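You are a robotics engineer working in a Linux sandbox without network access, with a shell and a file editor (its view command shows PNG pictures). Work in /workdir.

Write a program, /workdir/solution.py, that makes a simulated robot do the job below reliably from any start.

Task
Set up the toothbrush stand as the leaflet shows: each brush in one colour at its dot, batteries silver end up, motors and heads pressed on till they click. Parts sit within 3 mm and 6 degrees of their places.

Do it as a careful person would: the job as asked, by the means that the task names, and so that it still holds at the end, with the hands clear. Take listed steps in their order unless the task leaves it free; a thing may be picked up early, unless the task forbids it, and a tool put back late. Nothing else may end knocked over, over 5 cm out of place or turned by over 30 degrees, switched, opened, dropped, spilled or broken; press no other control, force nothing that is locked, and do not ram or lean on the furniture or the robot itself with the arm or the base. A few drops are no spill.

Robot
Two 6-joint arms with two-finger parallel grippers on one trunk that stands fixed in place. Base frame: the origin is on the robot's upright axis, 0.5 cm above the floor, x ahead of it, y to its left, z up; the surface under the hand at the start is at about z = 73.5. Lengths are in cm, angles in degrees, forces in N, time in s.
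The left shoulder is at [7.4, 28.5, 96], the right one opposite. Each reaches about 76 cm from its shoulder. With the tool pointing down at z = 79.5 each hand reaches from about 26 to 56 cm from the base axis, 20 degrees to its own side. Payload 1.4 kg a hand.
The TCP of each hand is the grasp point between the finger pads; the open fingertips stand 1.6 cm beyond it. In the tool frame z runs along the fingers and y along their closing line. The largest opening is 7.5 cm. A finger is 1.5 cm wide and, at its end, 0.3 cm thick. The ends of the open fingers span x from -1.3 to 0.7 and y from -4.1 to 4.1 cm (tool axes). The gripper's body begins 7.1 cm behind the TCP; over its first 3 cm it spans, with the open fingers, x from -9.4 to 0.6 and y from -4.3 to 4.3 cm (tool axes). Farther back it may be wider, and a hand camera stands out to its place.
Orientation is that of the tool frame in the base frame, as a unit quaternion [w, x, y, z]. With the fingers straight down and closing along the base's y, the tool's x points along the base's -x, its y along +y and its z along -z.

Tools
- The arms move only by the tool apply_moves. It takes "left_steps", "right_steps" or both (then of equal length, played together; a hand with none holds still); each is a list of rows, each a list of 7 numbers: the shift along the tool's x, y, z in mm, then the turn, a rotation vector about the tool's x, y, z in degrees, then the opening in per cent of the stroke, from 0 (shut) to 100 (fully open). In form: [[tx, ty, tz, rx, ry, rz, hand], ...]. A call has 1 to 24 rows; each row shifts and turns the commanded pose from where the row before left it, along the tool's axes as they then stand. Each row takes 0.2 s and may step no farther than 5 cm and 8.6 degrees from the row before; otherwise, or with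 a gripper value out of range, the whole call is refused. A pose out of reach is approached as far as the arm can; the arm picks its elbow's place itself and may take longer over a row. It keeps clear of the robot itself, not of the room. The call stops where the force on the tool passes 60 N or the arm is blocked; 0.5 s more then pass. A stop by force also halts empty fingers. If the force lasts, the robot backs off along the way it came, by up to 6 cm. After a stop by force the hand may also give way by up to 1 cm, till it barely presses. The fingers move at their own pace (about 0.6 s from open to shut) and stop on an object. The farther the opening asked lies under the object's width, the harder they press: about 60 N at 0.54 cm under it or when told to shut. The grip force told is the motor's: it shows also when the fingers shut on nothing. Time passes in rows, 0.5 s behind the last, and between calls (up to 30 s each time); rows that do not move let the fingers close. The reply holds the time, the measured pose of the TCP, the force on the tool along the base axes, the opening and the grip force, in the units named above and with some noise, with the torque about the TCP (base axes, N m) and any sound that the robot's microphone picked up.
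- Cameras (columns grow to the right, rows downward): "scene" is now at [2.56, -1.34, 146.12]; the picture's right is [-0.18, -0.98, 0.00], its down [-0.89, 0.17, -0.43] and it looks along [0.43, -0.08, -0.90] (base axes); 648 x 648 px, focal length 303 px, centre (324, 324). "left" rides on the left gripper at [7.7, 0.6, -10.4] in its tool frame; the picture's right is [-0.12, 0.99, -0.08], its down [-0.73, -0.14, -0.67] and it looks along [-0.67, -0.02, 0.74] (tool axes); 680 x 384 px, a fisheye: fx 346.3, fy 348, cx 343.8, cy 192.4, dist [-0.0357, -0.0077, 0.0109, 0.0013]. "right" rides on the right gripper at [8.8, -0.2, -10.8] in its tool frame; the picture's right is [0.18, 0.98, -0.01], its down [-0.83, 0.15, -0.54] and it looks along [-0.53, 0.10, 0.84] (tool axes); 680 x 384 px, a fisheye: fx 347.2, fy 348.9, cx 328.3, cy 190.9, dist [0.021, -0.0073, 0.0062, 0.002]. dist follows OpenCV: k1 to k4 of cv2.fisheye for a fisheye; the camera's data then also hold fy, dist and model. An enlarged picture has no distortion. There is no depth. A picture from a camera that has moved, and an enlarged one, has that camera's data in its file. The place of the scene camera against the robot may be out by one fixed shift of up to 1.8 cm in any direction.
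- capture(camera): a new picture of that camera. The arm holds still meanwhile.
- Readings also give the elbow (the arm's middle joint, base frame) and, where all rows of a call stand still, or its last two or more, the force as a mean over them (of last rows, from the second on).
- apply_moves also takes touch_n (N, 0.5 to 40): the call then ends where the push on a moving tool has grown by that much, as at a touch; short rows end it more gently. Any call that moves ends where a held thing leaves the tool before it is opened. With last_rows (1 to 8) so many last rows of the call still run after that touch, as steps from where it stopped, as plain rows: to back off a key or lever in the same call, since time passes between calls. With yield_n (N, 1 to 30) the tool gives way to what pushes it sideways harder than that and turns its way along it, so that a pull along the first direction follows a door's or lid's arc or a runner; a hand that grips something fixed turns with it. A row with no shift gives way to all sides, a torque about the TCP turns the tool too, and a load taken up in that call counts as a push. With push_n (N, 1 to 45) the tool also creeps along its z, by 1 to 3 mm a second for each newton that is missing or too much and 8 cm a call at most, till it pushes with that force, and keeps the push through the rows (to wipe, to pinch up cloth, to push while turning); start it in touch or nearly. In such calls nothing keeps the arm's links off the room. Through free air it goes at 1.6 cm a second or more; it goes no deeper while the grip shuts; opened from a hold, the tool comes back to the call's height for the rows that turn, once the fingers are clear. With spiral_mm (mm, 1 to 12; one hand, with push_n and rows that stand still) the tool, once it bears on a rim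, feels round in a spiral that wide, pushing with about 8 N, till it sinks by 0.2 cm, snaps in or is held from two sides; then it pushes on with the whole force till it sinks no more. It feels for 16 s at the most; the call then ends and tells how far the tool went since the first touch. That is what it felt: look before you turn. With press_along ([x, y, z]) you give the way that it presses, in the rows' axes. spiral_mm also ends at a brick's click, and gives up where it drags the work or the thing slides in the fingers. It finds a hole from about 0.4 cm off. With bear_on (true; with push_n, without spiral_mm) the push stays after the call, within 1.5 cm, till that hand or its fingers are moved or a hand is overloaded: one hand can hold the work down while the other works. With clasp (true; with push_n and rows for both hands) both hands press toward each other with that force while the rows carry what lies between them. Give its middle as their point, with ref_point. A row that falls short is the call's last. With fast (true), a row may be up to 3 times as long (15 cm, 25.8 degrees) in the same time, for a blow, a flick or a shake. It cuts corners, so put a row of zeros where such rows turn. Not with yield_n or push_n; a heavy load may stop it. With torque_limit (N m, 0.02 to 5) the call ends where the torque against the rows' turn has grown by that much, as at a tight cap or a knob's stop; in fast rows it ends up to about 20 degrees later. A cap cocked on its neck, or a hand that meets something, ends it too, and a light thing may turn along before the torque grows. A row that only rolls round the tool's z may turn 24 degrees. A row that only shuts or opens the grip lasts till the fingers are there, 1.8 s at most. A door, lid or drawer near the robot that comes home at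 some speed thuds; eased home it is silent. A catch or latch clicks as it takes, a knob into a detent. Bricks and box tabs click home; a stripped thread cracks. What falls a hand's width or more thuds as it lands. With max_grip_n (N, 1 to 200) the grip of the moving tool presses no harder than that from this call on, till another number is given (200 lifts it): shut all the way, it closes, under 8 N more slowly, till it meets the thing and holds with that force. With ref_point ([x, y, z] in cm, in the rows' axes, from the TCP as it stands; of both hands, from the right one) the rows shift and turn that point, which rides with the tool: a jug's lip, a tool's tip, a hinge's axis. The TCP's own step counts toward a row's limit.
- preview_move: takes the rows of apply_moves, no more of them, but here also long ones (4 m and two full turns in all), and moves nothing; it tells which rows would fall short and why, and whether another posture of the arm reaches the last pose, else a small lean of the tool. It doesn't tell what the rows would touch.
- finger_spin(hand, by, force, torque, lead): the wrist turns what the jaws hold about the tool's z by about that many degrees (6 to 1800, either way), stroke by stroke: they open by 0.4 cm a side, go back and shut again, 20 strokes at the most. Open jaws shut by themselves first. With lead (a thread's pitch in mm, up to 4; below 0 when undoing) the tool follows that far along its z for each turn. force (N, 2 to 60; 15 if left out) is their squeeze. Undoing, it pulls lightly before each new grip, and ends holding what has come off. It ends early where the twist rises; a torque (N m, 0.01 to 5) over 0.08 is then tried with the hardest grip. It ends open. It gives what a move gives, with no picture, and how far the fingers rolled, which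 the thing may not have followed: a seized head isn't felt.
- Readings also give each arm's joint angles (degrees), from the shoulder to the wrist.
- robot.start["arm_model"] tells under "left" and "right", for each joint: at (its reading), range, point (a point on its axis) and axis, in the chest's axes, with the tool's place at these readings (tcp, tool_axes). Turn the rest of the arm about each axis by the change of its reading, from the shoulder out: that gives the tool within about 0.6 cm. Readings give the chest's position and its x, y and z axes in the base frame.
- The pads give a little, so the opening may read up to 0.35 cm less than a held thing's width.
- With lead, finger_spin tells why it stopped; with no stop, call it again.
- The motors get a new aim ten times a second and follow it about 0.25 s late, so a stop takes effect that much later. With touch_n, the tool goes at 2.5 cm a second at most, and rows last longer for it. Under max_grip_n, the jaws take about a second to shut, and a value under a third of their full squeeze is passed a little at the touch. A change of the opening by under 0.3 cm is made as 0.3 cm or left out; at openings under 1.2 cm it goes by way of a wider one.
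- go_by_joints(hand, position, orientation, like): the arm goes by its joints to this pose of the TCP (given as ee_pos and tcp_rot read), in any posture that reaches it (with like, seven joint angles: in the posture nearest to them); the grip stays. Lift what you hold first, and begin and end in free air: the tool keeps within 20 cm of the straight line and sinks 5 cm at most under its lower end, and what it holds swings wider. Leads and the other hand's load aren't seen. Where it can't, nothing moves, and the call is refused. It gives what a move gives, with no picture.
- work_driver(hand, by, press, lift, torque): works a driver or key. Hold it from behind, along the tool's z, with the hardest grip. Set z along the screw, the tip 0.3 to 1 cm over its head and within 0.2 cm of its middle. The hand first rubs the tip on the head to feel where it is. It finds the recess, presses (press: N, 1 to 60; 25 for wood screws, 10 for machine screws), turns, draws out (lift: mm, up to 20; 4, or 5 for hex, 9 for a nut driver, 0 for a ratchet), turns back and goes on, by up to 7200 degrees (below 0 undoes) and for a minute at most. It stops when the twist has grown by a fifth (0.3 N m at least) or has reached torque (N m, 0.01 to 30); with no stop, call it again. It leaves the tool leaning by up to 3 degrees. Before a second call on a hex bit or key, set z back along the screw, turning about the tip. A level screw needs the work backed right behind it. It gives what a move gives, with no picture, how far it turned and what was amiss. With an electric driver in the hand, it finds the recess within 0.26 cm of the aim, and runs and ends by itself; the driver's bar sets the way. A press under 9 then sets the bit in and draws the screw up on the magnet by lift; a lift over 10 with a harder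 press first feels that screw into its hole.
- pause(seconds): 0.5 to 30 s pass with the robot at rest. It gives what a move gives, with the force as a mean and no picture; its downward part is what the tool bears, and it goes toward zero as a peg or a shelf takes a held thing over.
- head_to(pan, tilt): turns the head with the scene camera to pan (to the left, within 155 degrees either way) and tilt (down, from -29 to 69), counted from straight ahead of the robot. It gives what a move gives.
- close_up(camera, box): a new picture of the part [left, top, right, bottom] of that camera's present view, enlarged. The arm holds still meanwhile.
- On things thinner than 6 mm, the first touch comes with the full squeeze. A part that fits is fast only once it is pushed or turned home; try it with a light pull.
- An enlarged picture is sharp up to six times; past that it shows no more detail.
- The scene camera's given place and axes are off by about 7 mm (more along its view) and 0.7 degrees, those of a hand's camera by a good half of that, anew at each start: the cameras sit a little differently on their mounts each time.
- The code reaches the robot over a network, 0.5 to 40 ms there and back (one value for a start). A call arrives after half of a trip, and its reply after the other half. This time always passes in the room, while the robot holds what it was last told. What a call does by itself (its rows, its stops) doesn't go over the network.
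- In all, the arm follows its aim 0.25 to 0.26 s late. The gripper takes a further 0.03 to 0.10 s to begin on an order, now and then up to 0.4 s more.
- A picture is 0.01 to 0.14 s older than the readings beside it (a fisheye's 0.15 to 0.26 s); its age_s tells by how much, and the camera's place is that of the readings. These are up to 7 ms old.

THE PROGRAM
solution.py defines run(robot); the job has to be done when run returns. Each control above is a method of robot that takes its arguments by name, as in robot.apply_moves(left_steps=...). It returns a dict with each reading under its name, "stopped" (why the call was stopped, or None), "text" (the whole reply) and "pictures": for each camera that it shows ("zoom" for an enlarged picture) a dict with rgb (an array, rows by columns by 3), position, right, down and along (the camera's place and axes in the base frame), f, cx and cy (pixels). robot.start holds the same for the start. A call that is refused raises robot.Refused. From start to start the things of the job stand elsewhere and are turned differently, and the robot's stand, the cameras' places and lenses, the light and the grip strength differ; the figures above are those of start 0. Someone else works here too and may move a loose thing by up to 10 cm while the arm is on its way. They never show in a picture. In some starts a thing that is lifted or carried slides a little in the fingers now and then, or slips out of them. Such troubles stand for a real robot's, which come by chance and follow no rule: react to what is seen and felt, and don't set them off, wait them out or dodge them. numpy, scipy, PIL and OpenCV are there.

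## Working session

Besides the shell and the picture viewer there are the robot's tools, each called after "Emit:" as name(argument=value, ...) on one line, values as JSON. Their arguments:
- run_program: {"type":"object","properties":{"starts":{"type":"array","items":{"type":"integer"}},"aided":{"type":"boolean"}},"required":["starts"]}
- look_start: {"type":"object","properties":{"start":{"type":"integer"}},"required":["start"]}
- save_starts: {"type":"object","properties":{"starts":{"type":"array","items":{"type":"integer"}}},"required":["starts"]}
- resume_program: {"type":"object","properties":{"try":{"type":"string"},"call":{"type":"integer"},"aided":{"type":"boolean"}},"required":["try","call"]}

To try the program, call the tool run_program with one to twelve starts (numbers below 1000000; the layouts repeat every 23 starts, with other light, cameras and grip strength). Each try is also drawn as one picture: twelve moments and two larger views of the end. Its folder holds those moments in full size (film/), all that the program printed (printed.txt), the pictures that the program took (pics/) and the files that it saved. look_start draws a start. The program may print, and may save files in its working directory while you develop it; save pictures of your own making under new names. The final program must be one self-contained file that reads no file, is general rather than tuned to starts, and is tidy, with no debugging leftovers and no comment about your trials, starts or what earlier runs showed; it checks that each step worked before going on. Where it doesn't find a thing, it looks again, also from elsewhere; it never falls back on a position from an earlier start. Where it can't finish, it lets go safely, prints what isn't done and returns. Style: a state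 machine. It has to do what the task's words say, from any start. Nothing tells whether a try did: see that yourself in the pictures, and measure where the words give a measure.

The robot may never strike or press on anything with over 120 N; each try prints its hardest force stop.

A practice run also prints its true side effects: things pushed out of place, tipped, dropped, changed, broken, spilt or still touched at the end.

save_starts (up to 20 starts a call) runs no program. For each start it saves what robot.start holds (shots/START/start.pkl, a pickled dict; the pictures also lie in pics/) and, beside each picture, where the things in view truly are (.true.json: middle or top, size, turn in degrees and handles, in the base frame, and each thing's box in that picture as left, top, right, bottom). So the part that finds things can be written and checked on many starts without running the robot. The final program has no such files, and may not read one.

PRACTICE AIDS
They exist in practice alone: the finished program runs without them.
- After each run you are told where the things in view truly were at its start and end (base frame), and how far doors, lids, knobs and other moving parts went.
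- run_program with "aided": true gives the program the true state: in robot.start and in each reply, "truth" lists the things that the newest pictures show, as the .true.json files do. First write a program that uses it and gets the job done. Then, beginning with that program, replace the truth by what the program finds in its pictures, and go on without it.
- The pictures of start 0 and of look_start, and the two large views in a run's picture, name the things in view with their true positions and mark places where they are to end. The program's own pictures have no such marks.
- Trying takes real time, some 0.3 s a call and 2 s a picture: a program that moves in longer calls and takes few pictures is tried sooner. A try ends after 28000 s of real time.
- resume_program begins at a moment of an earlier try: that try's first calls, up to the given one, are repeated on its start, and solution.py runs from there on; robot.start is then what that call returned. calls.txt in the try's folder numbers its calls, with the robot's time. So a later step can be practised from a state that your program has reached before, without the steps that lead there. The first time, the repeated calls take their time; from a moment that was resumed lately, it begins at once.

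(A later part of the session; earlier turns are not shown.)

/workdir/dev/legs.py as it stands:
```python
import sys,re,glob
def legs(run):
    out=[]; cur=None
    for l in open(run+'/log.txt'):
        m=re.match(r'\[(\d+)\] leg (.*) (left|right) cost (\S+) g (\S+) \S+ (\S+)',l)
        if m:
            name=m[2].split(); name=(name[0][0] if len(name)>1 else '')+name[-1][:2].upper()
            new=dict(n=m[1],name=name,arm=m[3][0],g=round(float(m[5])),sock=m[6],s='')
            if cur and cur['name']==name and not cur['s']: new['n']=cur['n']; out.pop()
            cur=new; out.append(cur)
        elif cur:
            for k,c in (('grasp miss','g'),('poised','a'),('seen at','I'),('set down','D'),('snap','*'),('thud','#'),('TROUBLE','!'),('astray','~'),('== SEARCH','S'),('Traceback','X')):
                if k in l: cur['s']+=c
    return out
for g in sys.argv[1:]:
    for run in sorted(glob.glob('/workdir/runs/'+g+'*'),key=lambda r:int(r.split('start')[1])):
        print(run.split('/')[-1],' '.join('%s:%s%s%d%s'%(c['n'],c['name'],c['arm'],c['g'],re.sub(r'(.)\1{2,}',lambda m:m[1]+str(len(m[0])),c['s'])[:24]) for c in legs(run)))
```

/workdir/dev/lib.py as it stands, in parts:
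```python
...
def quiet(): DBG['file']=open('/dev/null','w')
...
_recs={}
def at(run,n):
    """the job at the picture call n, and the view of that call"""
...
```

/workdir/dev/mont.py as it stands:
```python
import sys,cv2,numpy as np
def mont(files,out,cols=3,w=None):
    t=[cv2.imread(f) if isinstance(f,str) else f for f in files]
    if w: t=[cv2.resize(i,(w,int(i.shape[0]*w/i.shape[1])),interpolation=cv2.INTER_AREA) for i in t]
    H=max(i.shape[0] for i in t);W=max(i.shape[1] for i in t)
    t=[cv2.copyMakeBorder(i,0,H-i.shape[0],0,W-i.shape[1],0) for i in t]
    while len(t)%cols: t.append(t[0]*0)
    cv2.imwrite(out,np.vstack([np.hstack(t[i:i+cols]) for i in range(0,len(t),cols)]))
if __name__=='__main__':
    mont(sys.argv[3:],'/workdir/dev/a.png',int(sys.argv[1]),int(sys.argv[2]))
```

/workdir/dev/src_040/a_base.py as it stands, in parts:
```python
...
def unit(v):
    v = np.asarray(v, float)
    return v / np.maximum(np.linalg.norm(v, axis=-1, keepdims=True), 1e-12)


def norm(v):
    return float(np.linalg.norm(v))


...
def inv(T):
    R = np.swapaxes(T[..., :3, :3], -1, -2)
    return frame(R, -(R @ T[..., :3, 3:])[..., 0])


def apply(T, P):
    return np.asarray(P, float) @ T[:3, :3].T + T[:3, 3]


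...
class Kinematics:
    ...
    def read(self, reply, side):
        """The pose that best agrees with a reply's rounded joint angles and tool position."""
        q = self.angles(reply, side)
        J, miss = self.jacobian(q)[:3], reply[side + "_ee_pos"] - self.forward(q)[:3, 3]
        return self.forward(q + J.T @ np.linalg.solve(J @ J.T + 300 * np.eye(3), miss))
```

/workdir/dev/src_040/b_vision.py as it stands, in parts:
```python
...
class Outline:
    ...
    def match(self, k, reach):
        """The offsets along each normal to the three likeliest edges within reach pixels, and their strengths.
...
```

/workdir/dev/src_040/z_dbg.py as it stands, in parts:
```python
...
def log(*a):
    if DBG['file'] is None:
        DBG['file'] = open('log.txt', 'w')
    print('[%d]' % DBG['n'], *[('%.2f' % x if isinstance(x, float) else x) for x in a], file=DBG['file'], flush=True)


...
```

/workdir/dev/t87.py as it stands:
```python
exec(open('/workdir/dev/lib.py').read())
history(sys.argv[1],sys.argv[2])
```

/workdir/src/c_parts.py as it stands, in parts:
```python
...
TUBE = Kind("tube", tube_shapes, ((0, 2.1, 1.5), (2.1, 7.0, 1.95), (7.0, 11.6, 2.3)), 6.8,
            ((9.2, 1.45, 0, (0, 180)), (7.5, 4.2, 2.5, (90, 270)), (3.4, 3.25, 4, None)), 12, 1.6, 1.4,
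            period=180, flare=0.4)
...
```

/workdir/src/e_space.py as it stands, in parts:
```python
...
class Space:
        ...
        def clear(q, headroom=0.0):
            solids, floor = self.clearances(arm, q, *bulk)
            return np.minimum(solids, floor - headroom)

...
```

```bash
cd /workdir && cat src/i_track.py
```

```text
# ------------------------------------------------ following parts close up

def trust(view, point):
    """The information that a view gives on a point. Along the line of sight there is only the apparent size to go by."""
    line = point - view.eye
    return np.linalg.inv(view.error ** 2 * np.eye(3) + 0.02 ** 2 * np.outer(line, line))


def best_fit(views, part, others, poses, information, reach, keep=2, prior=None):
    """Fits the part from the most likely of some poses, and leaves it at the best fit. Returns its share of edges."""
    def promise(view):
        k = max(1, round(0.35 * reach / view.pixel_size(part.middle)))
        return best_shift([Outline(view, part, others, 2.0 * k, 0.8 * k)], k, k)[1]

    scores, fits = [], []
    for part.pose in poses:
        scores.append(sum(map(promise, views)) if len(poses) > keep else 0)
    for i in np.argsort(scores)[-keep:]:
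        part.pose = poses[i]
        fit = Fit().loosen(part, information(part), prior)
        for view in map(copy.copy, views):
            fit.loosen(view, block_diag(trust(view, part.middle), 1e9 * np.eye(3))).watch([view], [part], others)
        fits.append((fit.solve(narrowing(views[0], part.middle, reach)).share(part), part.pose))
    share, part.pose = max(fits, key=lambda found: found[0])
    return share


def aimed(view, part, others, reach, level):
    """The part's pose, shifted by up to reach (cm) so that its outline falls on edges of the picture."""
    pixels = reach / view.pixel_size(part.middle)
    k = math.ceil(pixels / 24)
    shift = best_shift([Outline(view, part, others, 4 + k, 0.8 * k)], pixels, k)[0]
    return slid(part, view.eye, view.rays(view.project(part.middle) + shift), level)


def track_loose(view, part, others, reach=2.4):
    """Fits a part that rests on the table to a view, within reach (cm) of where it was. Tells whether it is there."""
    def patch():
        return Patch(view, part.colour, part.point(part.kind.patch * UP), 2.1 * part.kind.length)

    def fitted(pose, doubt):
        part.pose = pose
        poses = [pose, aimed(view, part, others, reach, 10 * reach ** 2)]
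        patch().lay(part, round(5 * reach))
        share = best_fit([view], part, others, [*poses, part.pose], lambda p: resting(p, 0.5, 0.25), 0.35, 3)
        if part.kind.period and reach > 1:
            turns = frame(about(2, np.arange(0, part.kind.period, 10) * DEG - part.kind.period * DEG / 2))
            share = best_fit([view], part, others, part.pose @ turns, lambda p: resting(p, 0.5, 0.25), 0.3, 6)
        return share - doubt, part.pose

    before, end_for_end = part.pose, part.swung(math.pi, part.kind.patch)
    fits = [fitted(before, 0)]
    if fits[0][0] < 0.6 and reach < 1:
        part.pose = before
        return track_loose(view, part, others)
    if fits[0][0] < 0.88 and reach > 1 and not part.upright:
        fits.append(fitted(end_for_end, 0.1))
        log('ends', fits[0][0], fits[1][0] + 0.1)  #DBG
    share, found = max(fits, key=lambda fit: fit[0])
    part.pose = found
    overlap = patch().lay(part, 2)
    part.pose = found  #DBG
    log('loose', part, overlap, share, difference(part.pose, before) / np.repeat([1, DEG], 3)); show([view], [part], others)  #DBG
    part.pose = found if share + 0.3 * overlap > 0.72 else before
    return part.pose is found


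def pivoting(part, point, information):
    """The leeway of a part's pose, given that of its point."""
    A = np.eye(6)
    A[:3, 3:] = np.cross(np.eye(3), point - part.pose[:3, 3]).T
    return A.T @ information @ A


def track_held(views, pinch, others):
    """Finds how the part sits in the fingers of the hand that took the first view. Tells whether it is there."""
    arm, tool = views[0].arm, views[0].tool
    part, point, expected = arm.held, apply(tool, pinch), tool @ arm.hold
    ways = arm.hold[:3, 2], np.cross(arm.hold[:3, 2], [0, 1, 0])

    def give(p):
        return pivoting(p, point, leeway([0.25, 0.1, 0.25], [1.5, 3, 1], tool[:3, :3]))

    def slipped(rolls, pitches, slides, asides=(0,)):
        return [tool @ frame(about(1, b * DEG) @ about(0, a * DEG), pinch) @ frame(p=np.dot(slide, ways) - pinch) @ arm.hold
                for a, b, *slide in itertools.product(rolls, pitches, slides, asides)]

    found = [(best_fit(views, part, others, [expected], give, 0.3), part.pose)]
    for view in (v for v in views[1:] if v.error >= 0.3 and found[0][0] < 0.7):     # these are only roughly placed
        pixels = 1.8 / view.pixel_size(point)
        aim_view(view, [part], others, pixels, math.ceil(pixels / 16))
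    found.append((best_fit(views, part, others, slipped((0,), (0,), (-0.4, 0.4)), give, 0.3, 2, expected) - 0.025, part.pose))
    if found[0][0] < 0.82:
        poses = slipped((-3.5, 0, 3.5), range(-6, 7, 3), (-0.45, 0, 0.45))
        found.append((best_fit(views, part, others, poses, give, 0.3, 3, expected) - 0.03, part.pose))
    if max(share for share, _ in found) < 0.65:
        poses = slipped((0,), range(-36, 37, 6), np.arange(-2.4, 2.5, 0.4))
        poses += slipped((0,), (-4, 0, 4), np.arange(-2.8, 1.7, 0.4), np.arange(-2, 2.1, 0.5))
        found.append((best_fit(views, part, others, poses, give, 0.5, 6) - 0.15, part.pose))
    share, pose = max(found, key=lambda f: f[0])
    log('held', part, np.array([f[0] for f in found]), difference(inv(tool) @ pose, arm.hold) / np.repeat([1, DEG], 3))  #DBG
    if share > 0.4:
        arm.hold = inv(tool) @ pose
    part.pose = tool @ arm.hold
    show(views, [part], others)  #DBG
    return share > 0.4


def track_placed(views, part, home, others):
    """Finds a part at its place, where it may stand high, turned or askew. Returns its share of edges."""
    kind, lifts = part.kind, np.arange(0, part.kind.entry + 0.3, 0.3)
    poses = [shifted(home, h * UP) for h in lifts]
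    poses += [home @ frame(about(2, a * DEG)) for a in range(-kind.period // 2, kind.period // 2, 15)]
    play = leeway([0.08, 0.08, 0.3], [2, 2, 8] if kind.tight else [0.8, 0.8, 8])
    found = [(best_fit(views, part, others, [home], lambda p: play, 0.3), part.pose)]
    if found[0][0] < 0.9:
        found.append((best_fit(views, part, others, poses, lambda p: play, 0.3, 3) - (0.04 if kind.period else 0.08),
                      part.pose))
    if max(share for share, _ in found) < 0.6:
        poses = [nudged(home, np.r_[h * UP, a * DEG * heading(b * DEG)])
                 for h in lifts[1::2] for a in (7, 14, 21, 28) for b in range(0, 360, 24)]
        found.append((best_fit(views, part, others, poses, lambda p: leeway(0.4, [5, 5, 15]), 0.6, 6) - 0.12, part.pose))
    share, part.pose = max(found, key=lambda f: f[0])
    log('check', part, np.array([f[0] for f in found]), difference(part.pose, home) / np.repeat([1, DEG], 3), part.clicked)  #DBG
    show(views, [part], others)  #DBG
    return share


def track_stand(view, stand, mounted, others, reach):
    """Sets the pose of a hand's view by the stand and the parts on it, searching wider than reach (cm) if need be.
    Returns their share of edges, or 0 if it didn't work."""
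    given, bodies, pixel = view.pose, [stand, *mounted], view.pixel_size(view.focus)
    found = [(0.4, given)]
    tries = [(reach, 0, 0), (reach + 1.2, 0, 0.04), (reach + 2.2, 0, 0.08)] + [(2.4, 1, 0.12), (2.4, -1, 0.12)] * (reach >= 1)
    for reach, sockets, doubt in tries:
        view.pose, pixels = shifted(given, sockets * stand.pitch), reach / pixel
        fit = Fit().loosen(view, leeway(0.4 * reach, 1.0 * reach)).watch([view], bodies, others)
        if reach > 0.4:
            aim_view(view, bodies, others, pixels, math.ceil(pixels / 10))
        good, count = sum(fit.solve(narrowing(view, view.focus, min(reach, 0.45))).support.values())
        log('stand', view.arm.side, good, count, difference(view.pose, given) / np.repeat([1, DEG], 3), 'wide' * bool(doubt))  #DBG
        found.append((good / max(count, 100) - doubt, view.pose))
        if found[-1][0] > (0.68 if len(tries) > 3 else 0.6) or count < 40:
            break
    share, view.pose = max(found, key=lambda f: f[0])
    return 0 if view.pose is given else share


def track_base(view, base, others):
    """Shifts a view so that it shows one part on the stand just where it is; the parts have some play there."""
    given = view.pose
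    fit = Fit().loosen(view, leeway(0.1, 0.002)).watch([view], [base], [b for b in others if b is not base])
    good, count = fit.solve(narrowing(view, view.focus, 0.2, 3)).support[id(base)]
    log('base', view.eye - given[:3, 3], good, count)  #DBG
    if good < max(70, 0.6 * count):
        view.pose, view.error = given, 0.2
```

```bash
cd /workdir && cat dev/lib.py; grep -n "TUBE" src/*.py | head -20; sed -n '/^def tube/,/^def /p' src/c_parts.py
```

```text
import pickle,json,glob,sys,time,os
for _f in sorted(glob.glob('/workdir/src/*.py')): exec(compile(open(_f).read(),_f,'exec'))
sys.path.insert(0,'/workdir/dev')
from mont import mont
DBG['file']=sys.stdout
def quiet(): DBG['file']=open('/dev/null','w')
def draw(view,bodies,others=(),z=1,col=(0,255,255),sp=5):
    im=cv2.resize(view.rgb[:,:,::-1],None,fx=z,fy=z,interpolation=cv2.INTER_CUBIC).copy()
    for b in bodies:
        o=Outline(view,b,[x for x in (*bodies,*others) if x is not b],sp)
        for u in view.project(o.P): cv2.circle(im,tuple(int(x) for x in np.round(((u+.5)*z-.5)*16)),12,col,-1,cv2.LINE_AA,4)
    return im
def records(run):
    out=[]
    with open(run+'/rec.pkl','rb') as f:
        while True:
            try: out.append(pickle.load(f))
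            except EOFError: break
    fs=sorted((f for f in glob.glob(run+'/pics/*.png') if not os.path.basename(f).startswith('000_')),key=lambda f:int(os.path.basename(f).split('_')[0]))
    es=[e for e in out[1:] if e['r'] and e['r']['pictures']]
    for e,f in zip(es,fs[len(fs)-len(es):]): e['file']=f
    return out
class End(BaseException): pass
class Replay:
    class Refused(Exception): pass
    def __init__(s,run):
        s.replay=True; s.run=run; s.L=records(run); s.i=0; s.start=s.full(s.L[0])
    def full(s,e):
        r=dict(e['r']); r['pictures']={c:dict(p,rgb=cv2.imread(e.get('file') or '%s/pics/000_%s.png'%(s.run,c))[:,:,::-1].copy()) for c,p in r['pictures'].items()}; return r
    def __getattr__(s,name):
        def call(**k):
            s.i+=1
            if s.i>=len(s.L) or s.L[s.i]['name']!=name: raise End(s.i,name)
            if s.L[s.i]['r'] is None: raise s.Refused()
            return s.full(s.L[s.i])
        return call
def truth(start):
    T={}
    for c in('scene','left','right'):
        for t in json.load(open(f'/workdir/shots/{start if os.path.exists(f"/workdir/shots/{start}") else start%23}/pics/000_{c}.true.json'))['things']:
            if 'centre' in t: T[t['name']+(str([round(c) for c in t['centre'][:2]]) if t['name']=='battery' else '')]=t
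    return T
def shape_ba(items,build,par,names,iters=3,reach=2,prior=None):
    """items: (view, body, others, info); frees each body's pose and the named parameters"""
    for it in range(iters):
        base=build(par); pert=[build({**par,n:par[n]+1e-5}) for n in names]
        H=np.eye(len(names))*4.0; g=np.zeros(len(names)); keep=[]; res=[]
        for v,b,oth,info in items:
            b.shapes=base
            o=Outline(v,b,oth,4.0,1.3)
            if len(o.P)<10: continue
            step=4.0*v.pixel_size(b.point(b.shapes[0].middle))
            off,pw=o.match(1,reach); pk=range(len(off)),(pw**2/(1+(off/(.4*reach))**2)**1.5).argmax(1); off,pw=off[pk],pw[pk]; G=o.gradient(); P0=b.edges(v.eye,step)[0]
            cols=[]
            for s in pert:
                P1=Body(s,b.pose,b.scale).edges(v.eye,step)[0]
                cols.append(((P1-P0)[o.index]*G).sum(1)/1e-5 if P1.shape==P0.shape and np.abs(P1-P0).max()<1e-3 else None)
            if any(c is None for c in cols): continue
            A=np.array(cols).T; J=np.c_[G,np.cross(o.P-b.pose[:3,3],G)]
            w=pw/(1+(off/(0.4*reach))**2)**1.5
            Hi=np.linalg.inv((J.T*w)@J+info); C=(A.T*w)@J
            H+=(A.T*w)@A-C@Hi@C.T; g+=(A.T*w)@off-C@Hi@((J.T*w)@off)
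            keep.append((b,Hi,J,w,off,A)); res.append(off[pw>.3])
        d=np.linalg.solve(H,g)
        for n,x in zip(names,d): par[n]+=x
        for b,Hi,J,w,off,A in keep: b.pose=nudged(b.pose,Hi@((J.T*w)@(off-A@d)))
    sd=np.sqrt(np.diag(np.linalg.inv(H)))
    print(len(keep),'med res %.2f'%np.median(np.abs(np.concatenate(res))),' '.join('%s=%.3f(%.3f)'%(n,par[n],s) for n,s in zip(names,sd)))
    base=build(par)
    for v,b,_,_ in items: b.shapes=base
View.open=None
def true_parts(start):
    out=[]
    for n,t in truth(start).items():
        for k in (HANDLE,BATTERY,MOTOR,HEAD,TUBE,BEAKER):
            if k.name in t['name']:
                c='black' if k is BATTERY else t['name'].split()[0]
                out.append((k,c,np.array(t['centre']),t['yaw'],t['tilt']))
    return out
View.dark=None
_recs={}
def at(run,n):
    """the job at the picture call n, and the view of that call"""
    run=run if run.startswith('/') else glob.glob('/workdir/runs/'+run)[0]
    if run not in _recs: _recs[run]={e['n']:e for e in records(run)}
    job=restore(run+'/ck/v_%d.pkl'%n); e=_recs[run][n]
    arm=job.arms[e['k']['camera']=='right']
    pic=dict(list(e['r']['pictures'].values())[0],rgb=cv2.imread(e['file'])[:,:,::-1].copy())
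    v=HandView(pic,arm); v.n=n
    if job.leg: v.focus=job.leg.part.middle
    return job,v
def show(*a): pass
def tile(ims,cols,w):
    ims=[cv2.resize(i,(w,w*i.shape[0]//i.shape[1]),interpolation=cv2.INTER_AREA) for i in ims]; h=max(i.shape[0] for i in ims)
    ims=[np.pad(i,((0,h-i.shape[0]),(0,0),(0,0))) for i in ims]; ims+=[ims[0]*0]*(-len(ims)%cols)
    cv2.imwrite('/workdir/dev/a.png',np.vstack([np.hstack(ims[i:i+cols]) for i in range(0,len(ims),cols)]))
U=np.repeat([1,DEG],3)
def moves(run,job,side):
    """(n, aim joints, read joints, reply) for each move of an arm"""
    arm=job.arms[side=='right']; aim=arm.aim; out=[]
    for e in records(run):
        if not e['r']: continue
        if e['name']=='go_by_joints' and e['k']['hand']==side:
            w,x,y,z=e['k']['orientation']; aim=frame(Rotation.from_quat([x,y,z,w]).as_matrix(),e['k']['position'])
        elif e['name']=='apply_moves' and side+'_steps' in e['k']:
            for r in e['k'][side+'_steps']: aim=aim@frame(rot(np.radians(r[3:6])),np.array(r[:3])/10)
        else: continue
        out.append((e['n'],arm.kin.inverse(aim)[0],arm.kin.inverse(read_pose(e['r'],side))[0],e['r']))
    return out
def read_pose(reply, side):
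    w, x, y, z = reply[side + "_tcp_rot"]
    return frame(Rotation.from_quat([x, y, z, w]).as_matrix(), reply[side + "_ee_pos"])
def history(run,pat=''):
    last={}
    for e in records(run if run.startswith('/') else glob.glob('/workdir/runs/'+run)[0]):
        for t in (e['r'] or {}).get('truth') or []:
            if 'centre' not in t or pat not in t['name']: continue
            v=np.r_[t['centre'],t['tilt']/20,t['yaw']/20 if t['name'].endswith(('stand','head','tube')) else 0]
            if not any(np.abs(v-o).max()<.15 for o in last.setdefault(t['name'],[])[-(6 if t['name']=='battery' else 1):]):
                last[t['name']].append(v); print(e['n'],t['name'],t['centre'],t['yaw'],t['tilt'],t['foot_top_z'])

def true_at(run,n,name):
    run=run if run.startswith('/') else glob.glob('/workdir/runs/'+run)[0]
    if run not in _recs: _recs[run]={e['n']:e for e in records(run)}
    return [t for t in _recs[run][n]['r']['truth'] if re.search(name,t['name']) and 'centre' in t]
import re
_reps={}
def resume(run,n):
    """the job at checkpoint n with a robot that replays the calls after it"""
    run=run if run.startswith('/') else glob.glob('/workdir/runs/'+run)[0]
    if run not in _reps: _reps.clear(); _reps[run]=Replay(run)
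    R=_reps[run]; R.i=next(i for i,e in enumerate(R.L) if e['n']==n)
    return restore(run+'/ck/ck_%d.pkl'%n,R),R
def true_near(R,name):
    for e in R.L[R.i::-1]:
        for t in (e['r'] or {}).get('truth') or []:
            if t['name'].endswith(name) and 'centre' in t: return t
src/c_parts.py:7:BEAKER_X, TUBE_X, ROW_Y, DOT_Y, PLATE_TOP = -11.475, 12.146, 0.217, -3.278, 1.6
src/c_parts.py:8:RINGS = [(x, 1.422, 1.975, 4.19) for x in SOCKET_X] + [(BEAKER_X, 2.518, 3.09, 2.765), (TUBE_X, 1.58, 2.074, 2.98)]
src/c_parts.py:110:TUBE = Kind("tube", tube_shapes, ((0, 2.1, 1.5), (2.1, 7.0, 1.95), (7.0, 11.6, 2.3)), 6.8,
src/c_parts.py:115:STEPS = ((HANDLE,), (BATTERY,), (MOTOR,), (HEAD,), (TUBE, BEAKER))
src/c_parts.py:116:KINDS_OF = {**{c: (HANDLE, MOTOR, HEAD) for c in COLOURS}, "black": (BATTERY,), "teal": (TUBE,), "yellow": (BEAKER,)}
src/g_find.py:29:    R = about(2, course) @ about(1, 90 * DEG) @ about(2, 90 * DEG if part.kind is TUBE else 0)
src/g_find.py:102:            for poses in ([frame(about(2, a * DEG), spot) for a in range(0, 180, 20 if kind is TUBE else 180)],
def tube_shapes(c):
    rings = ((1.64, 1.58, 3.27), (1.86, 1.257, 6), (2.09, 0.688, 9), (2.28, 0.083, 11.65))
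    return [Hull(np.vstack([oval(*ring, 24) for ring in rings]), c, creases=True),
            Lathe([(0, 0, "white"), (1.39, 0, "white"), (1.51, 0.15, "white"), (1.505, 2.11, c), (1.57, 2.11, c),
                   (1.6, 2.77, "white"), (1.598, 3.27, c), (1.3, 3.37, c)])]


def beaker_shapes(c):
```

```bash
cd /workdir && cat > dev/t107.py <<'EOF'
exec(open('/workdir/dev/lib.py').read())
quiet()
rows=[]
for run in sorted(glob.glob('/workdir/runs/03[68]_*')+glob.glob('/workdir/runs/04[034]_*')):
    lines=open(run+'/log.txt').read().split('\n')
    for l in lines:
        m=re.match(r'\[(\d+)\] check tube \[([^\]]*)\] \[([^\]]*)\]',l)
        if not m: continue
        n=int(m[1]); off=[float(x) for x in m[3].split()]
        if float(m[2].split()[0])<0.5: continue
        geo=[]; tr=None
        for k in (n-1,n):
            try:
                job,v=at(run,k)
            except Exception as e: continue
            tube=[p for p in job.world.parts if p.kind is TUBE][0]
            home=job.world.home(tube,4)
            line=apply(inv(home),v.eye)-[0,0,11]
            geo.append('el%3.0f az%3.0f d%2.0f'%(math.degrees(math.asin(unit(line)[2])),math.degrees(math.atan2(abs(line[1]),abs(line[0]))),norm(line)))
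            T={t['name']:t for t in _recs[run][k]['r']['truth']}
            if 'teal toothpaste tube' in T and 'toothbrush stand' in T: tr=(T['teal toothpaste tube']['yaw']-T['toothbrush stand']['yaw']+90)%180-90
        print(run[-13:],n,job.state.name[:4],'seen %5.1f true %s err %s'%(off[5],tr,None if tr is None else round(off[5]-tr,1)),m[2].split()[0],geo)
    _recs.clear()
EOF
python3 dev/t107.py 2>&1 | cut -c1-140
```

```text
Traceback (most recent call last):
  File "/workdir/dev/t107.py", line 20, in <module>
    T={t['name']:t for t in _recs[run][k]['r']['truth']}
                            ~~~~~~~~~~~~~~~~~~^^^^^^^^^
KeyError: 'truth'
```

```bash
cd /workdir && sed -i "s/_recs\[run\]\[k\]\['r'\]\['truth'\]/_recs[run][k]['r'].get('truth',[])/" dev/t107.py && python3 dev/t107.py 2>&1 | cut -c1-140
```

```text
036_start1001 989 CHEC seen   3.8 true None err None 0.94 ['el 27 az  2 d14', 'el -9 az 48 d32']
036_start1001 1083 CHEC seen  -0.4 true None err None 0.77 ['el 85 az 24 d15']
036_start1001 1100 INSP seen   0.5 true None err None 0.83 ['el 21 az 23 d34', 'el 17 az 69 d26']
036_start1002 814 CHEC seen  -1.2 true None err None 0.97 ['el-10 az 79 d13', 'el -8 az 10 d30']
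036_start1002 876 INSP seen   1.0 true None err None 0.89 ['el 19 az 84 d23', 'el 11 az 11 d43']
036_start1002 900 INSP seen   2.0 true None err None 0.81 ['el 12 az 30 d33', 'el 24 az 70 d18']
036_start1003 1157 CHEC seen   0.1 true None err None 0.85 ['el 72 az 57 d12', 'el 18 az 24 d28']
036_start1003 1175 INSP seen   0.7 true None err None 0.8 ['el 37 az 56 d30', 'el 37 az 19 d24']
036_start1004 894 CHEC seen  -4.0 true None err None 0.86 ['el 23 az  1 d15', 'el-12 az 66 d24']
036_start1004 919 CHEC seen   0.8 true None err None 0.95 ['el 25 az  1 d15']
036_start1004 977 INSP seen   2.6 true None err None 0.9 ['el 15 az 88 d22', 'el 10 az 19 d42']
036_start1004 1001 INSP seen   1.2 true None err None 0.88 ['el 12 az 47 d31', 'el 22 az 44 d16']
036_start1004 1025 INSP seen   3.6 true None err None 0.98 ['el 18 az 71 d19', 'el 11 az 31 d32']
036_start1005 880 CHEC seen  -1.1 true None err None 0.88 ['el 38 az  2 d16', 'el-13 az 59 d24']
036_start1005 965 INSP seen  -0.2 true None err None 0.89 ['el 13 az 63 d27', 'el 23 az 37 d15']
036_start1006 903 CHEC seen  -1.4 true None err None 0.82 ['el 25 az  2 d15', 'el -8 az 47 d32']
036_start1006 966 INSP seen  -0.4 true None err None 0.86 ['el  0 az 33 d32', 'el 21 az 64 d17']
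036_start1007 1054 CHEC seen  -1.0 true None err None 0.86 ['el 30 az  0 d15', 'el 13 az 55 d38']
036_start1007 1070 INSP seen  -0.3 true None err None 0.93 ['el 13 az 59 d29', 'el 29 az 39 d15']
036_start1008 766 CHEC seen  -0.2 true None err None 0.93 ['el 25 az  4 d15', 'el -8 az 41 d32']
036_start1008 835 INSP seen   2.4 true None err None 0.81 ['el 12 az 39 d34', 'el 20 az 37 d23']
038_start1001 893 CHEC seen  -2.9 true 1.0 err -3.9 0.88 ['el 28 az  3 d14', 'el -9 az 48 d31']
038_start1001 951 INSP seen   1.0 true 1.0 err -0.0 0.98 ['el 19 az 86 d22', 'el 11 az 16 d43']
038_start1003 873 CHEC seen  -0.1 true -2.0 err 1.9 0.95 ['el -9 az 90 d14', 'el -9 az 32 d33']
038_start1003 937 INSP seen  -0.3 true -2.0 err 1.7 0.86 ['el 19 az 77 d19', 'el 11 az 27 d42']
038_start1007 844 CHEC seen  -0.5 true -1.0 err 0.5 0.87 ['el 38 az  1 d16', 'el 10 az 58 d39']
038_start1007 900 INSP seen  -0.4 true -1.0 err 0.6 0.79 ['el 19 az 82 d23', 'el 12 az 15 d36']
038_start1009 928 CHEC seen  -0.5 true -4.0 err 3.5 0.76 ['el 18 az  2 d15', 'el -8 az 45 d32']
038_start1009 1001 INSP seen  -2.4 true -3.0 err 0.6 0.89 ['el 11 az 67 d26', 'el 10 az 10 d34']
038_start1010 817 CHEC seen  -0.1 true 0.0 err -0.1 0.86 ['el 74 az 10 d18', 'el 10 az 63 d30']
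038_start1010 882 INSP seen   0.0 true 0.0 err 0.0 0.71 ['el 11 az 41 d33', 'el 18 az 31 d23']
038_start1011 947 CHEC seen  -0.3 true 0.0 err -0.3 0.83 ['el 62 az  7 d17', 'el-12 az 87 d24']
038_start1011 1006 INSP seen   0.2 true 0.0 err 0.2 0.8 ['el 23 az 43 d31', 'el 10 az 16 d34']
038_start1013 811 CHEC seen  -2.8 true -1.0 err -1.8 0.86 ['el 28 az  2 d15', 'el-13 az 68 d25']
038_start1013 872 INSP seen   1.1 true -1.0 err 2.1 0.84 ['el 10 az 26 d34', 'el 21 az 57 d17']
038_start1014 1149 CHEC seen   2.8 true 1.0 err 1.8 0.78 ['el 25 az  3 d15', 'el 12 az 62 d38']
038_start1014 1209 INSP seen   0.2 true 1.0 err -0.8 0.81 ['el 17 az 86 d23', 'el 10 az 14 d42']
040_start1012 868 CHEC seen   0.2 true 0.0 err 0.2 0.91 ['el 31 az  8 d16', 'el 10 az 59 d38']
040_start1012 937 INSP seen   0.8 true 0.0 err 0.8 0.8 ['el 16 az 70 d25', 'el 27 az 40 d16']
040_start1015 974 CHEC seen  -0.2 true 0.0 err -0.2 0.86 ['el 68 az 10 d17', 'el  9 az 66 d29']
040_start1015 1037 INSP seen   1.4 true 0.0 err 1.4 0.93 ['el 18 az 85 d24', 'el  2 az 11 d35']
040_start1016 914 CHEC seen  -3.2 true 0.0 err -3.2 0.79 ['el 38 az  6 d16', 'el  7 az 48 d29']
040_start1016 978 INSP seen  -0.6 true 0.0 err -0.6 0.79 ['el 33 az 86 d24', 'el  0 az 16 d34']
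040_start1017 1058 CHEC seen   1.2 true 3.0 err -1.8 0.98 ['el -4 az 79 d13', 'el  6 az 22 d31']
040_start1017 1116 INSP seen   3.4 true 3.0 err 0.4 0.89 ['el 17 az 87 d22', 'el 10 az 17 d35']
040_start1018 920 CHEC seen  -1.4 true 0.0 err -1.4 0.85 ['el 32 az  5 d16', 'el-12 az 68 d24']
040_start1018 986 INSP seen   1.1 true 0.0 err 1.1 0.74 ['el 20 az 83 d24', 'el 13 az 16 d36']
040_start1019 873 CHEC seen  -0.1 true 0.0 err -0.1 0.89 ['el 54 az  4 d17', 'el -9 az 35 d32']
040_start1019 978 INSP seen  -1.4 true 0.0 err -1.4 0.87 ['el 28 az 76 d25', 'el 21 az 10 d43']
040_start1020 1044 CHEC seen   4.5 true 3.0 err 1.5 0.99 ['el-13 az 72 d15', 'el  5 az 28 d29']
040_start1020 1072 CHEC seen  -0.2 true -1.0 err 0.8 0.73 ['el 65 az  3 d17']
040_start1020 1089 INSP seen  -1.1 true -1.0 err -0.1 0.78 ['el 13 az 47 d30', 'el 24 az 34 d16']
040_start1021 852 CHEC seen   0.7 true 1.0 err -0.3 0.86 ['el 40 az  6 d16', 'el -7 az 41 d32']
040_start1021 941 INSP seen   0.2 true 1.0 err -0.8 0.85 ['el 33 az 90 d23', 'el 10 az  9 d43']
043_start1012 876 CHEC seen  -1.9 true -1.0 err -0.9 0.87 ['el 28 az  6 d16', 'el 10 az 59 d39']
043_start1012 942 INSP seen  -0.2 true -1.0 err 0.8 0.8 ['el 17 az 71 d24', 'el 26 az 40 d16']
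043_start1017 957 CHEC seen   2.1 true 4.0 err -1.9 0.98 ['el -4 az 76 d13', 'el  6 az 23 d31']
043_start1017 1030 INSP seen   4.3 true 4.0 err 0.3 0.9 ['el 17 az 88 d22', 'el 10 az 17 d35']
043_start1018 985 CHEC seen   0.1 true 0.0 err 0.1 0.76 ['el 69 az  8 d19', 'el  7 az 54 d30']
043_start1018 1061 INSP seen   0.6 true 0.0 err 0.6 0.9 ['el  4 az 81 d23', 'el 11 az 17 d44']
043_start1020 973 CHEC seen  -0.5 true -1.0 err 0.5 0.87 ['el 22 az  3 d15', 'el  9 az 73 d29']
043_start1020 1114 INSP seen  -1.4 true -1.0 err -0.4 0.97 ['el 16 az 84 d23', 'el 10 az 12 d35']
043_start1022 856 CHEC seen  -1.9 true 2.0 err -3.9 0.79 ['el 36 az  5 d16', 'el 21 az 83 d27']
043_start1022 914 INSP seen   0.6 true 2.0 err -1.4 0.85 ['el 16 az 78 d24', 'el 20 az  7 d35']
043_start1024 1078 CHEC seen  -0.6 true 0.0 err -0.6 0.83 ['el 66 az 13 d18', 'el-14 az 62 d24']
043_start1024 1145 INSP seen  -0.4 true 0.0 err -0.4 0.83 ['el 18 az 80 d23', 'el 11 az 10 d36']
043_start1025 883 CHEC seen   0.5 true 2.0 err -1.5 0.99 ['el-11 az 88 d13', 'el -9 az 11 d31']
043_start1025 944 INSP seen   3.8 true 2.0 err 1.8 0.88 ['el 17 az 89 d23', 'el 11 az 11 d43']
044_start1023 880 CHEC seen   0.5 true 1.0 err -0.5 0.86 ['el 81 az 50 d13', 'el  9 az 39 d29']
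044_start1023 947 INSP seen   0.9 true 1.0 err -0.1 0.81 ['el  9 az  8 d37', 'el 12 az 54 d30']
044_start1026 880 CHEC seen  -3.0 true -5.0 err 2.0 0.94 ['el -7 az 88 d13', 'el -9 az 31 d33']
044_start1026 942 INSP seen  -3.0 true -5.0 err 2.0 0.95 ['el 20 az 76 d19', 'el 11 az 29 d34']
044_start1027 1021 CHEC seen  -3.7 true -2.0 err -1.7 0.86 ['el 25 az  2 d15', 'el-14 az 65 d24']
044_start1027 1050 CHEC seen  -1.2 true 4.0 err -5.2 0.62 ['el 26 az  4 d15']
044_start1027 1113 INSP seen   5.9 true 4.0 err 1.9 0.97 ['el 16 az 87 d22', 'el  9 az 26 d42']
044_start1027 1134 CHEC seen  -0.6 true -1.0 err 0.4 0.82 ['el 79 az  9 d17']
044_start1027 1153 INSP seen  -1.2 true -1.0 err -0.2 0.8 ['el 11 az 46 d30', 'el 20 az 40 d16']
044_start1028 938 CHEC seen  -0.8 true 2.0 err -2.8 0.8 ['el 39 az  5 d16', 'el-14 az 61 d25']
044_start1028 1010 INSP seen   2.9 true 2.0 err 0.9 0.89 ['el 14 az 64 d28', 'el 26 az 34 d16']
044_start1029 951 CHEC seen   1.4 true 2.0 err -0.6 0.89 ['el 36 az  2 d16', 'el-13 az 64 d23']
044_start1029 1022 INSP seen   3.9 true 2.0 err 1.9 0.88 ['el  1 az 35 d31', 'el 21 az 65 d18']
044_start1030 934 CHEC seen  -0.2 true -1.0 err 0.8 0.85 ['el 79 az 69 d15', 'el  7 az 23 d30']
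044_start1030 1026 INSP seen   0.2 true -1.0 err 1.2 0.91 ['el 15 az 59 d29', 'el 28 az 40 d15']
044_start1031 779 CHEC seen   0.9 true 1.0 err -0.1 0.93 ['el 27 az  1 d15', 'el -8 az 40 d32']
044_start1031 844 INSP seen   1.3 true 1.0 err 0.3 0.87 ['el 12 az 39 d33', 'el 19 az 39 d23']
044_start1032 1120 CHEC seen  -1.6 true -3.0 err 1.4 0.98 ['el -5 az 83 d14', 'el -8 az 29 d31']
044_start1032 1140 INSP seen  -4.0 true -3.0 err -1.0 0.9 ['el 11 az 35 d32', 'el 16 az 43 d25']
```

```bash
cd /workdir && python3 dev/legs.py 044 | grep -E "1032|1030" | fold -w 200; grep -n -E "TROUBLE|REPLY|\] leg" runs/044_start1032/log.txt | sed -n 14,60p | cut -c1-200; python3 dev/t87.py 044_start1032 stand; python3 dev/t87.py 044_start1032 holder
```

```text
044_start1030 73:bHAl10gaaI 115:rHAl10ga3I 160:gHAl10ga3I 208:BAr20ggaaI 258:BAr10ggaaI 300:BAr25ggaaI 351:bMOl-70gD 385:bMOl-45gD 415:bMOl10gaIaaIaaIaaI* 514:rMOr-40ggD 548:rMOr10gaaI* 602:gMOl-45gD 
635:gMOl10ga3I* 688:bHEr-5! 693:rHEr15gaaI* 748:gHEr10ga4I* 819:bHEr20ga3I* 882:TUr-20ga3I 934:BEr15ga5I 1026:bHEl10
044_start1032 75:bHAl50gga3I 136:rHAl10gaaI 179:gHAl15ggaaI 225:BAr10ga3I 272:BAr10ga3I 318:BAr5gaaI 359:bMOl100gD 390:bMOr-40gD 421:bMOr10gaaI* 477:rMOl80gD 505:rMOl55gD 533:rMOl10ga3I* 591:gMOl-40gD
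 621:gMOl10ga3I* 676:bHEr10ggaaI* 729:rHEr10ggaaI* 790:gHEr15gaaI* 843:TUr10g#!S 889:TUr-120g! 919:TUr-122D 934:BEr0gaaI 974:TUr-55g! 994:TUr-55! 997:TUr-55! 1000:TUr-55! 1003:TUr-55D 1020:TUl65gD 105
6:TUl70ga3I
646:[585] REPLY None ['heard: snap']
656:[591] leg green motor left cost 8.80 g -40.00 1.10 skew 0.00 None [32.   20.   73.64]
678:[621] leg green motor left cost 1.89 g 10.00 0.70 skew 0.00 2 [39.64  2.91 80.8 ]
743:[670] REPLY None ['heard: snap']
754:[676] leg blue head right cost 1.21 g 15.00 0.30 skew 0.00 0 [35.98 -6.95 85.95]
758:[682] leg blue head right cost 1.32 g 10.00 0.30 skew 0.00 0 [35.98 -6.95 85.95]
814:[724] REPLY None ['heard: snap']
825:[729] leg red head right cost 1.18 g 15.00 0.30 skew 0.00 1 [37.81 -2.02 85.95]
829:[735] leg red head right cost 1.37 g 10.00 0.30 skew 0.00 1 [37.81 -2.02 85.95]
887:[785] REPLY None ['heard: snap']
899:[790] leg green head right cost 1.42 g 20.00 0.30 skew 0.00 2 [39.64  2.91 85.95]
903:[796] leg green head right cost 1.85 g 15.00 0.30 skew 0.00 2 [39.64  2.91 85.95]
960:[837] REPLY None ['heard: snap']
971:[843] leg tube right cost 6.32 g 10.00 0.30 skew 0.00 None [28.    2.   73.64]
984:[862] REPLY stopped in row 12 (right hand): the held thing left the tool; the commanded pose is now the measured one ['heard: thud', 'stopped in row 12 (right hand): the held thing left the tool; 
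985:[862] TROUBLE stopped in row 12 (right hand): the held thing left the tool; the commanded pose is now the measured one
995:[889] leg tube right cost 21.50 g 80.00 1.10 skew -0.35 None [ 34.95 -21.83  75.03]
1003:[896] leg tube right cost 22.36 g -120.00 1.10 skew 0.35 None [ 39.86 -26.08  75.96]
1016:[916] TROUBLE there is no free way for the arm
1019:[919] leg tube right cost 13.05 g -122.22 1.10 skew 0.00 None [ 37.12 -33.41  75.02]
1031:[934] leg beaker right cost 1.12 g 0.00 0.30 skew 0.00 3 [ 33.83 -12.74  75.11]
1078:[974] leg tube right cost 9.95 g -55.00 1.10 skew 0.00 4 [41.38  7.59 75.11]
1091:[991] TROUBLE there is no free way for the arm
1094:[994] leg tube right cost 5.02 g -54.64 1.10 skew 0.00 4 [41.38  7.59 75.11]
1096:[994] TROUBLE there is no free way for the arm
1099:[997] leg tube right cost 8.02 g -54.64 1.10 skew 0.00 4 [41.38  7.59 75.11]
1101:[997] TROUBLE there is no free way for the arm
1104:[1000] leg tube right cost 11.02 g -54.64 1.10 skew 0.00 4 [41.38  7.59 75.11]
1106:[1000] TROUBLE there is no free way for the arm
1109:[1003] leg tube right cost 12.96 g -54.64 1.10 skew 0.00 None [33.12 17.41 75.02]
1123:[1020] leg tube left cost 13.77 g 60.00 1.10 skew 0.00 None [44.   28.   73.64]
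1128:[1027] leg tube left cost 11.91 g 65.00 1.10 skew 0.00 4 [41.38  7.59 75.11]
1132:[1030] leg tube left cost 23.74 g 65.00 1.10 skew 0.00 None [25.83 19.89 76.  ]
1154:[1056] leg tube left cost 12.95 g 65.00 1.10 skew 0.00 4 [41.38  7.59 75.11]
1159:[1061] leg tube left cost 10.25 g 70.00 1.10 skew 0.00 4 [41.38  7.59 75.11]
0 toothbrush stand [37.9, -3.6, 75.6] 69.0 0 [73.7, 77.6]
131 toothbrush stand [38.1, -3.9, 75.6] 70.0 0 [73.7, 77.6]
0 spares holder [52.3, -34.0, 74.7] -90.0 0 [73.7, 75.7]
696 spares holder [52.0, -34.0, 74.7] -90.0 0 [73.7, 75.7]
752 spares holder [51.8, -34.0, 74.7] -90.0 0 [73.7, 75.7]
```

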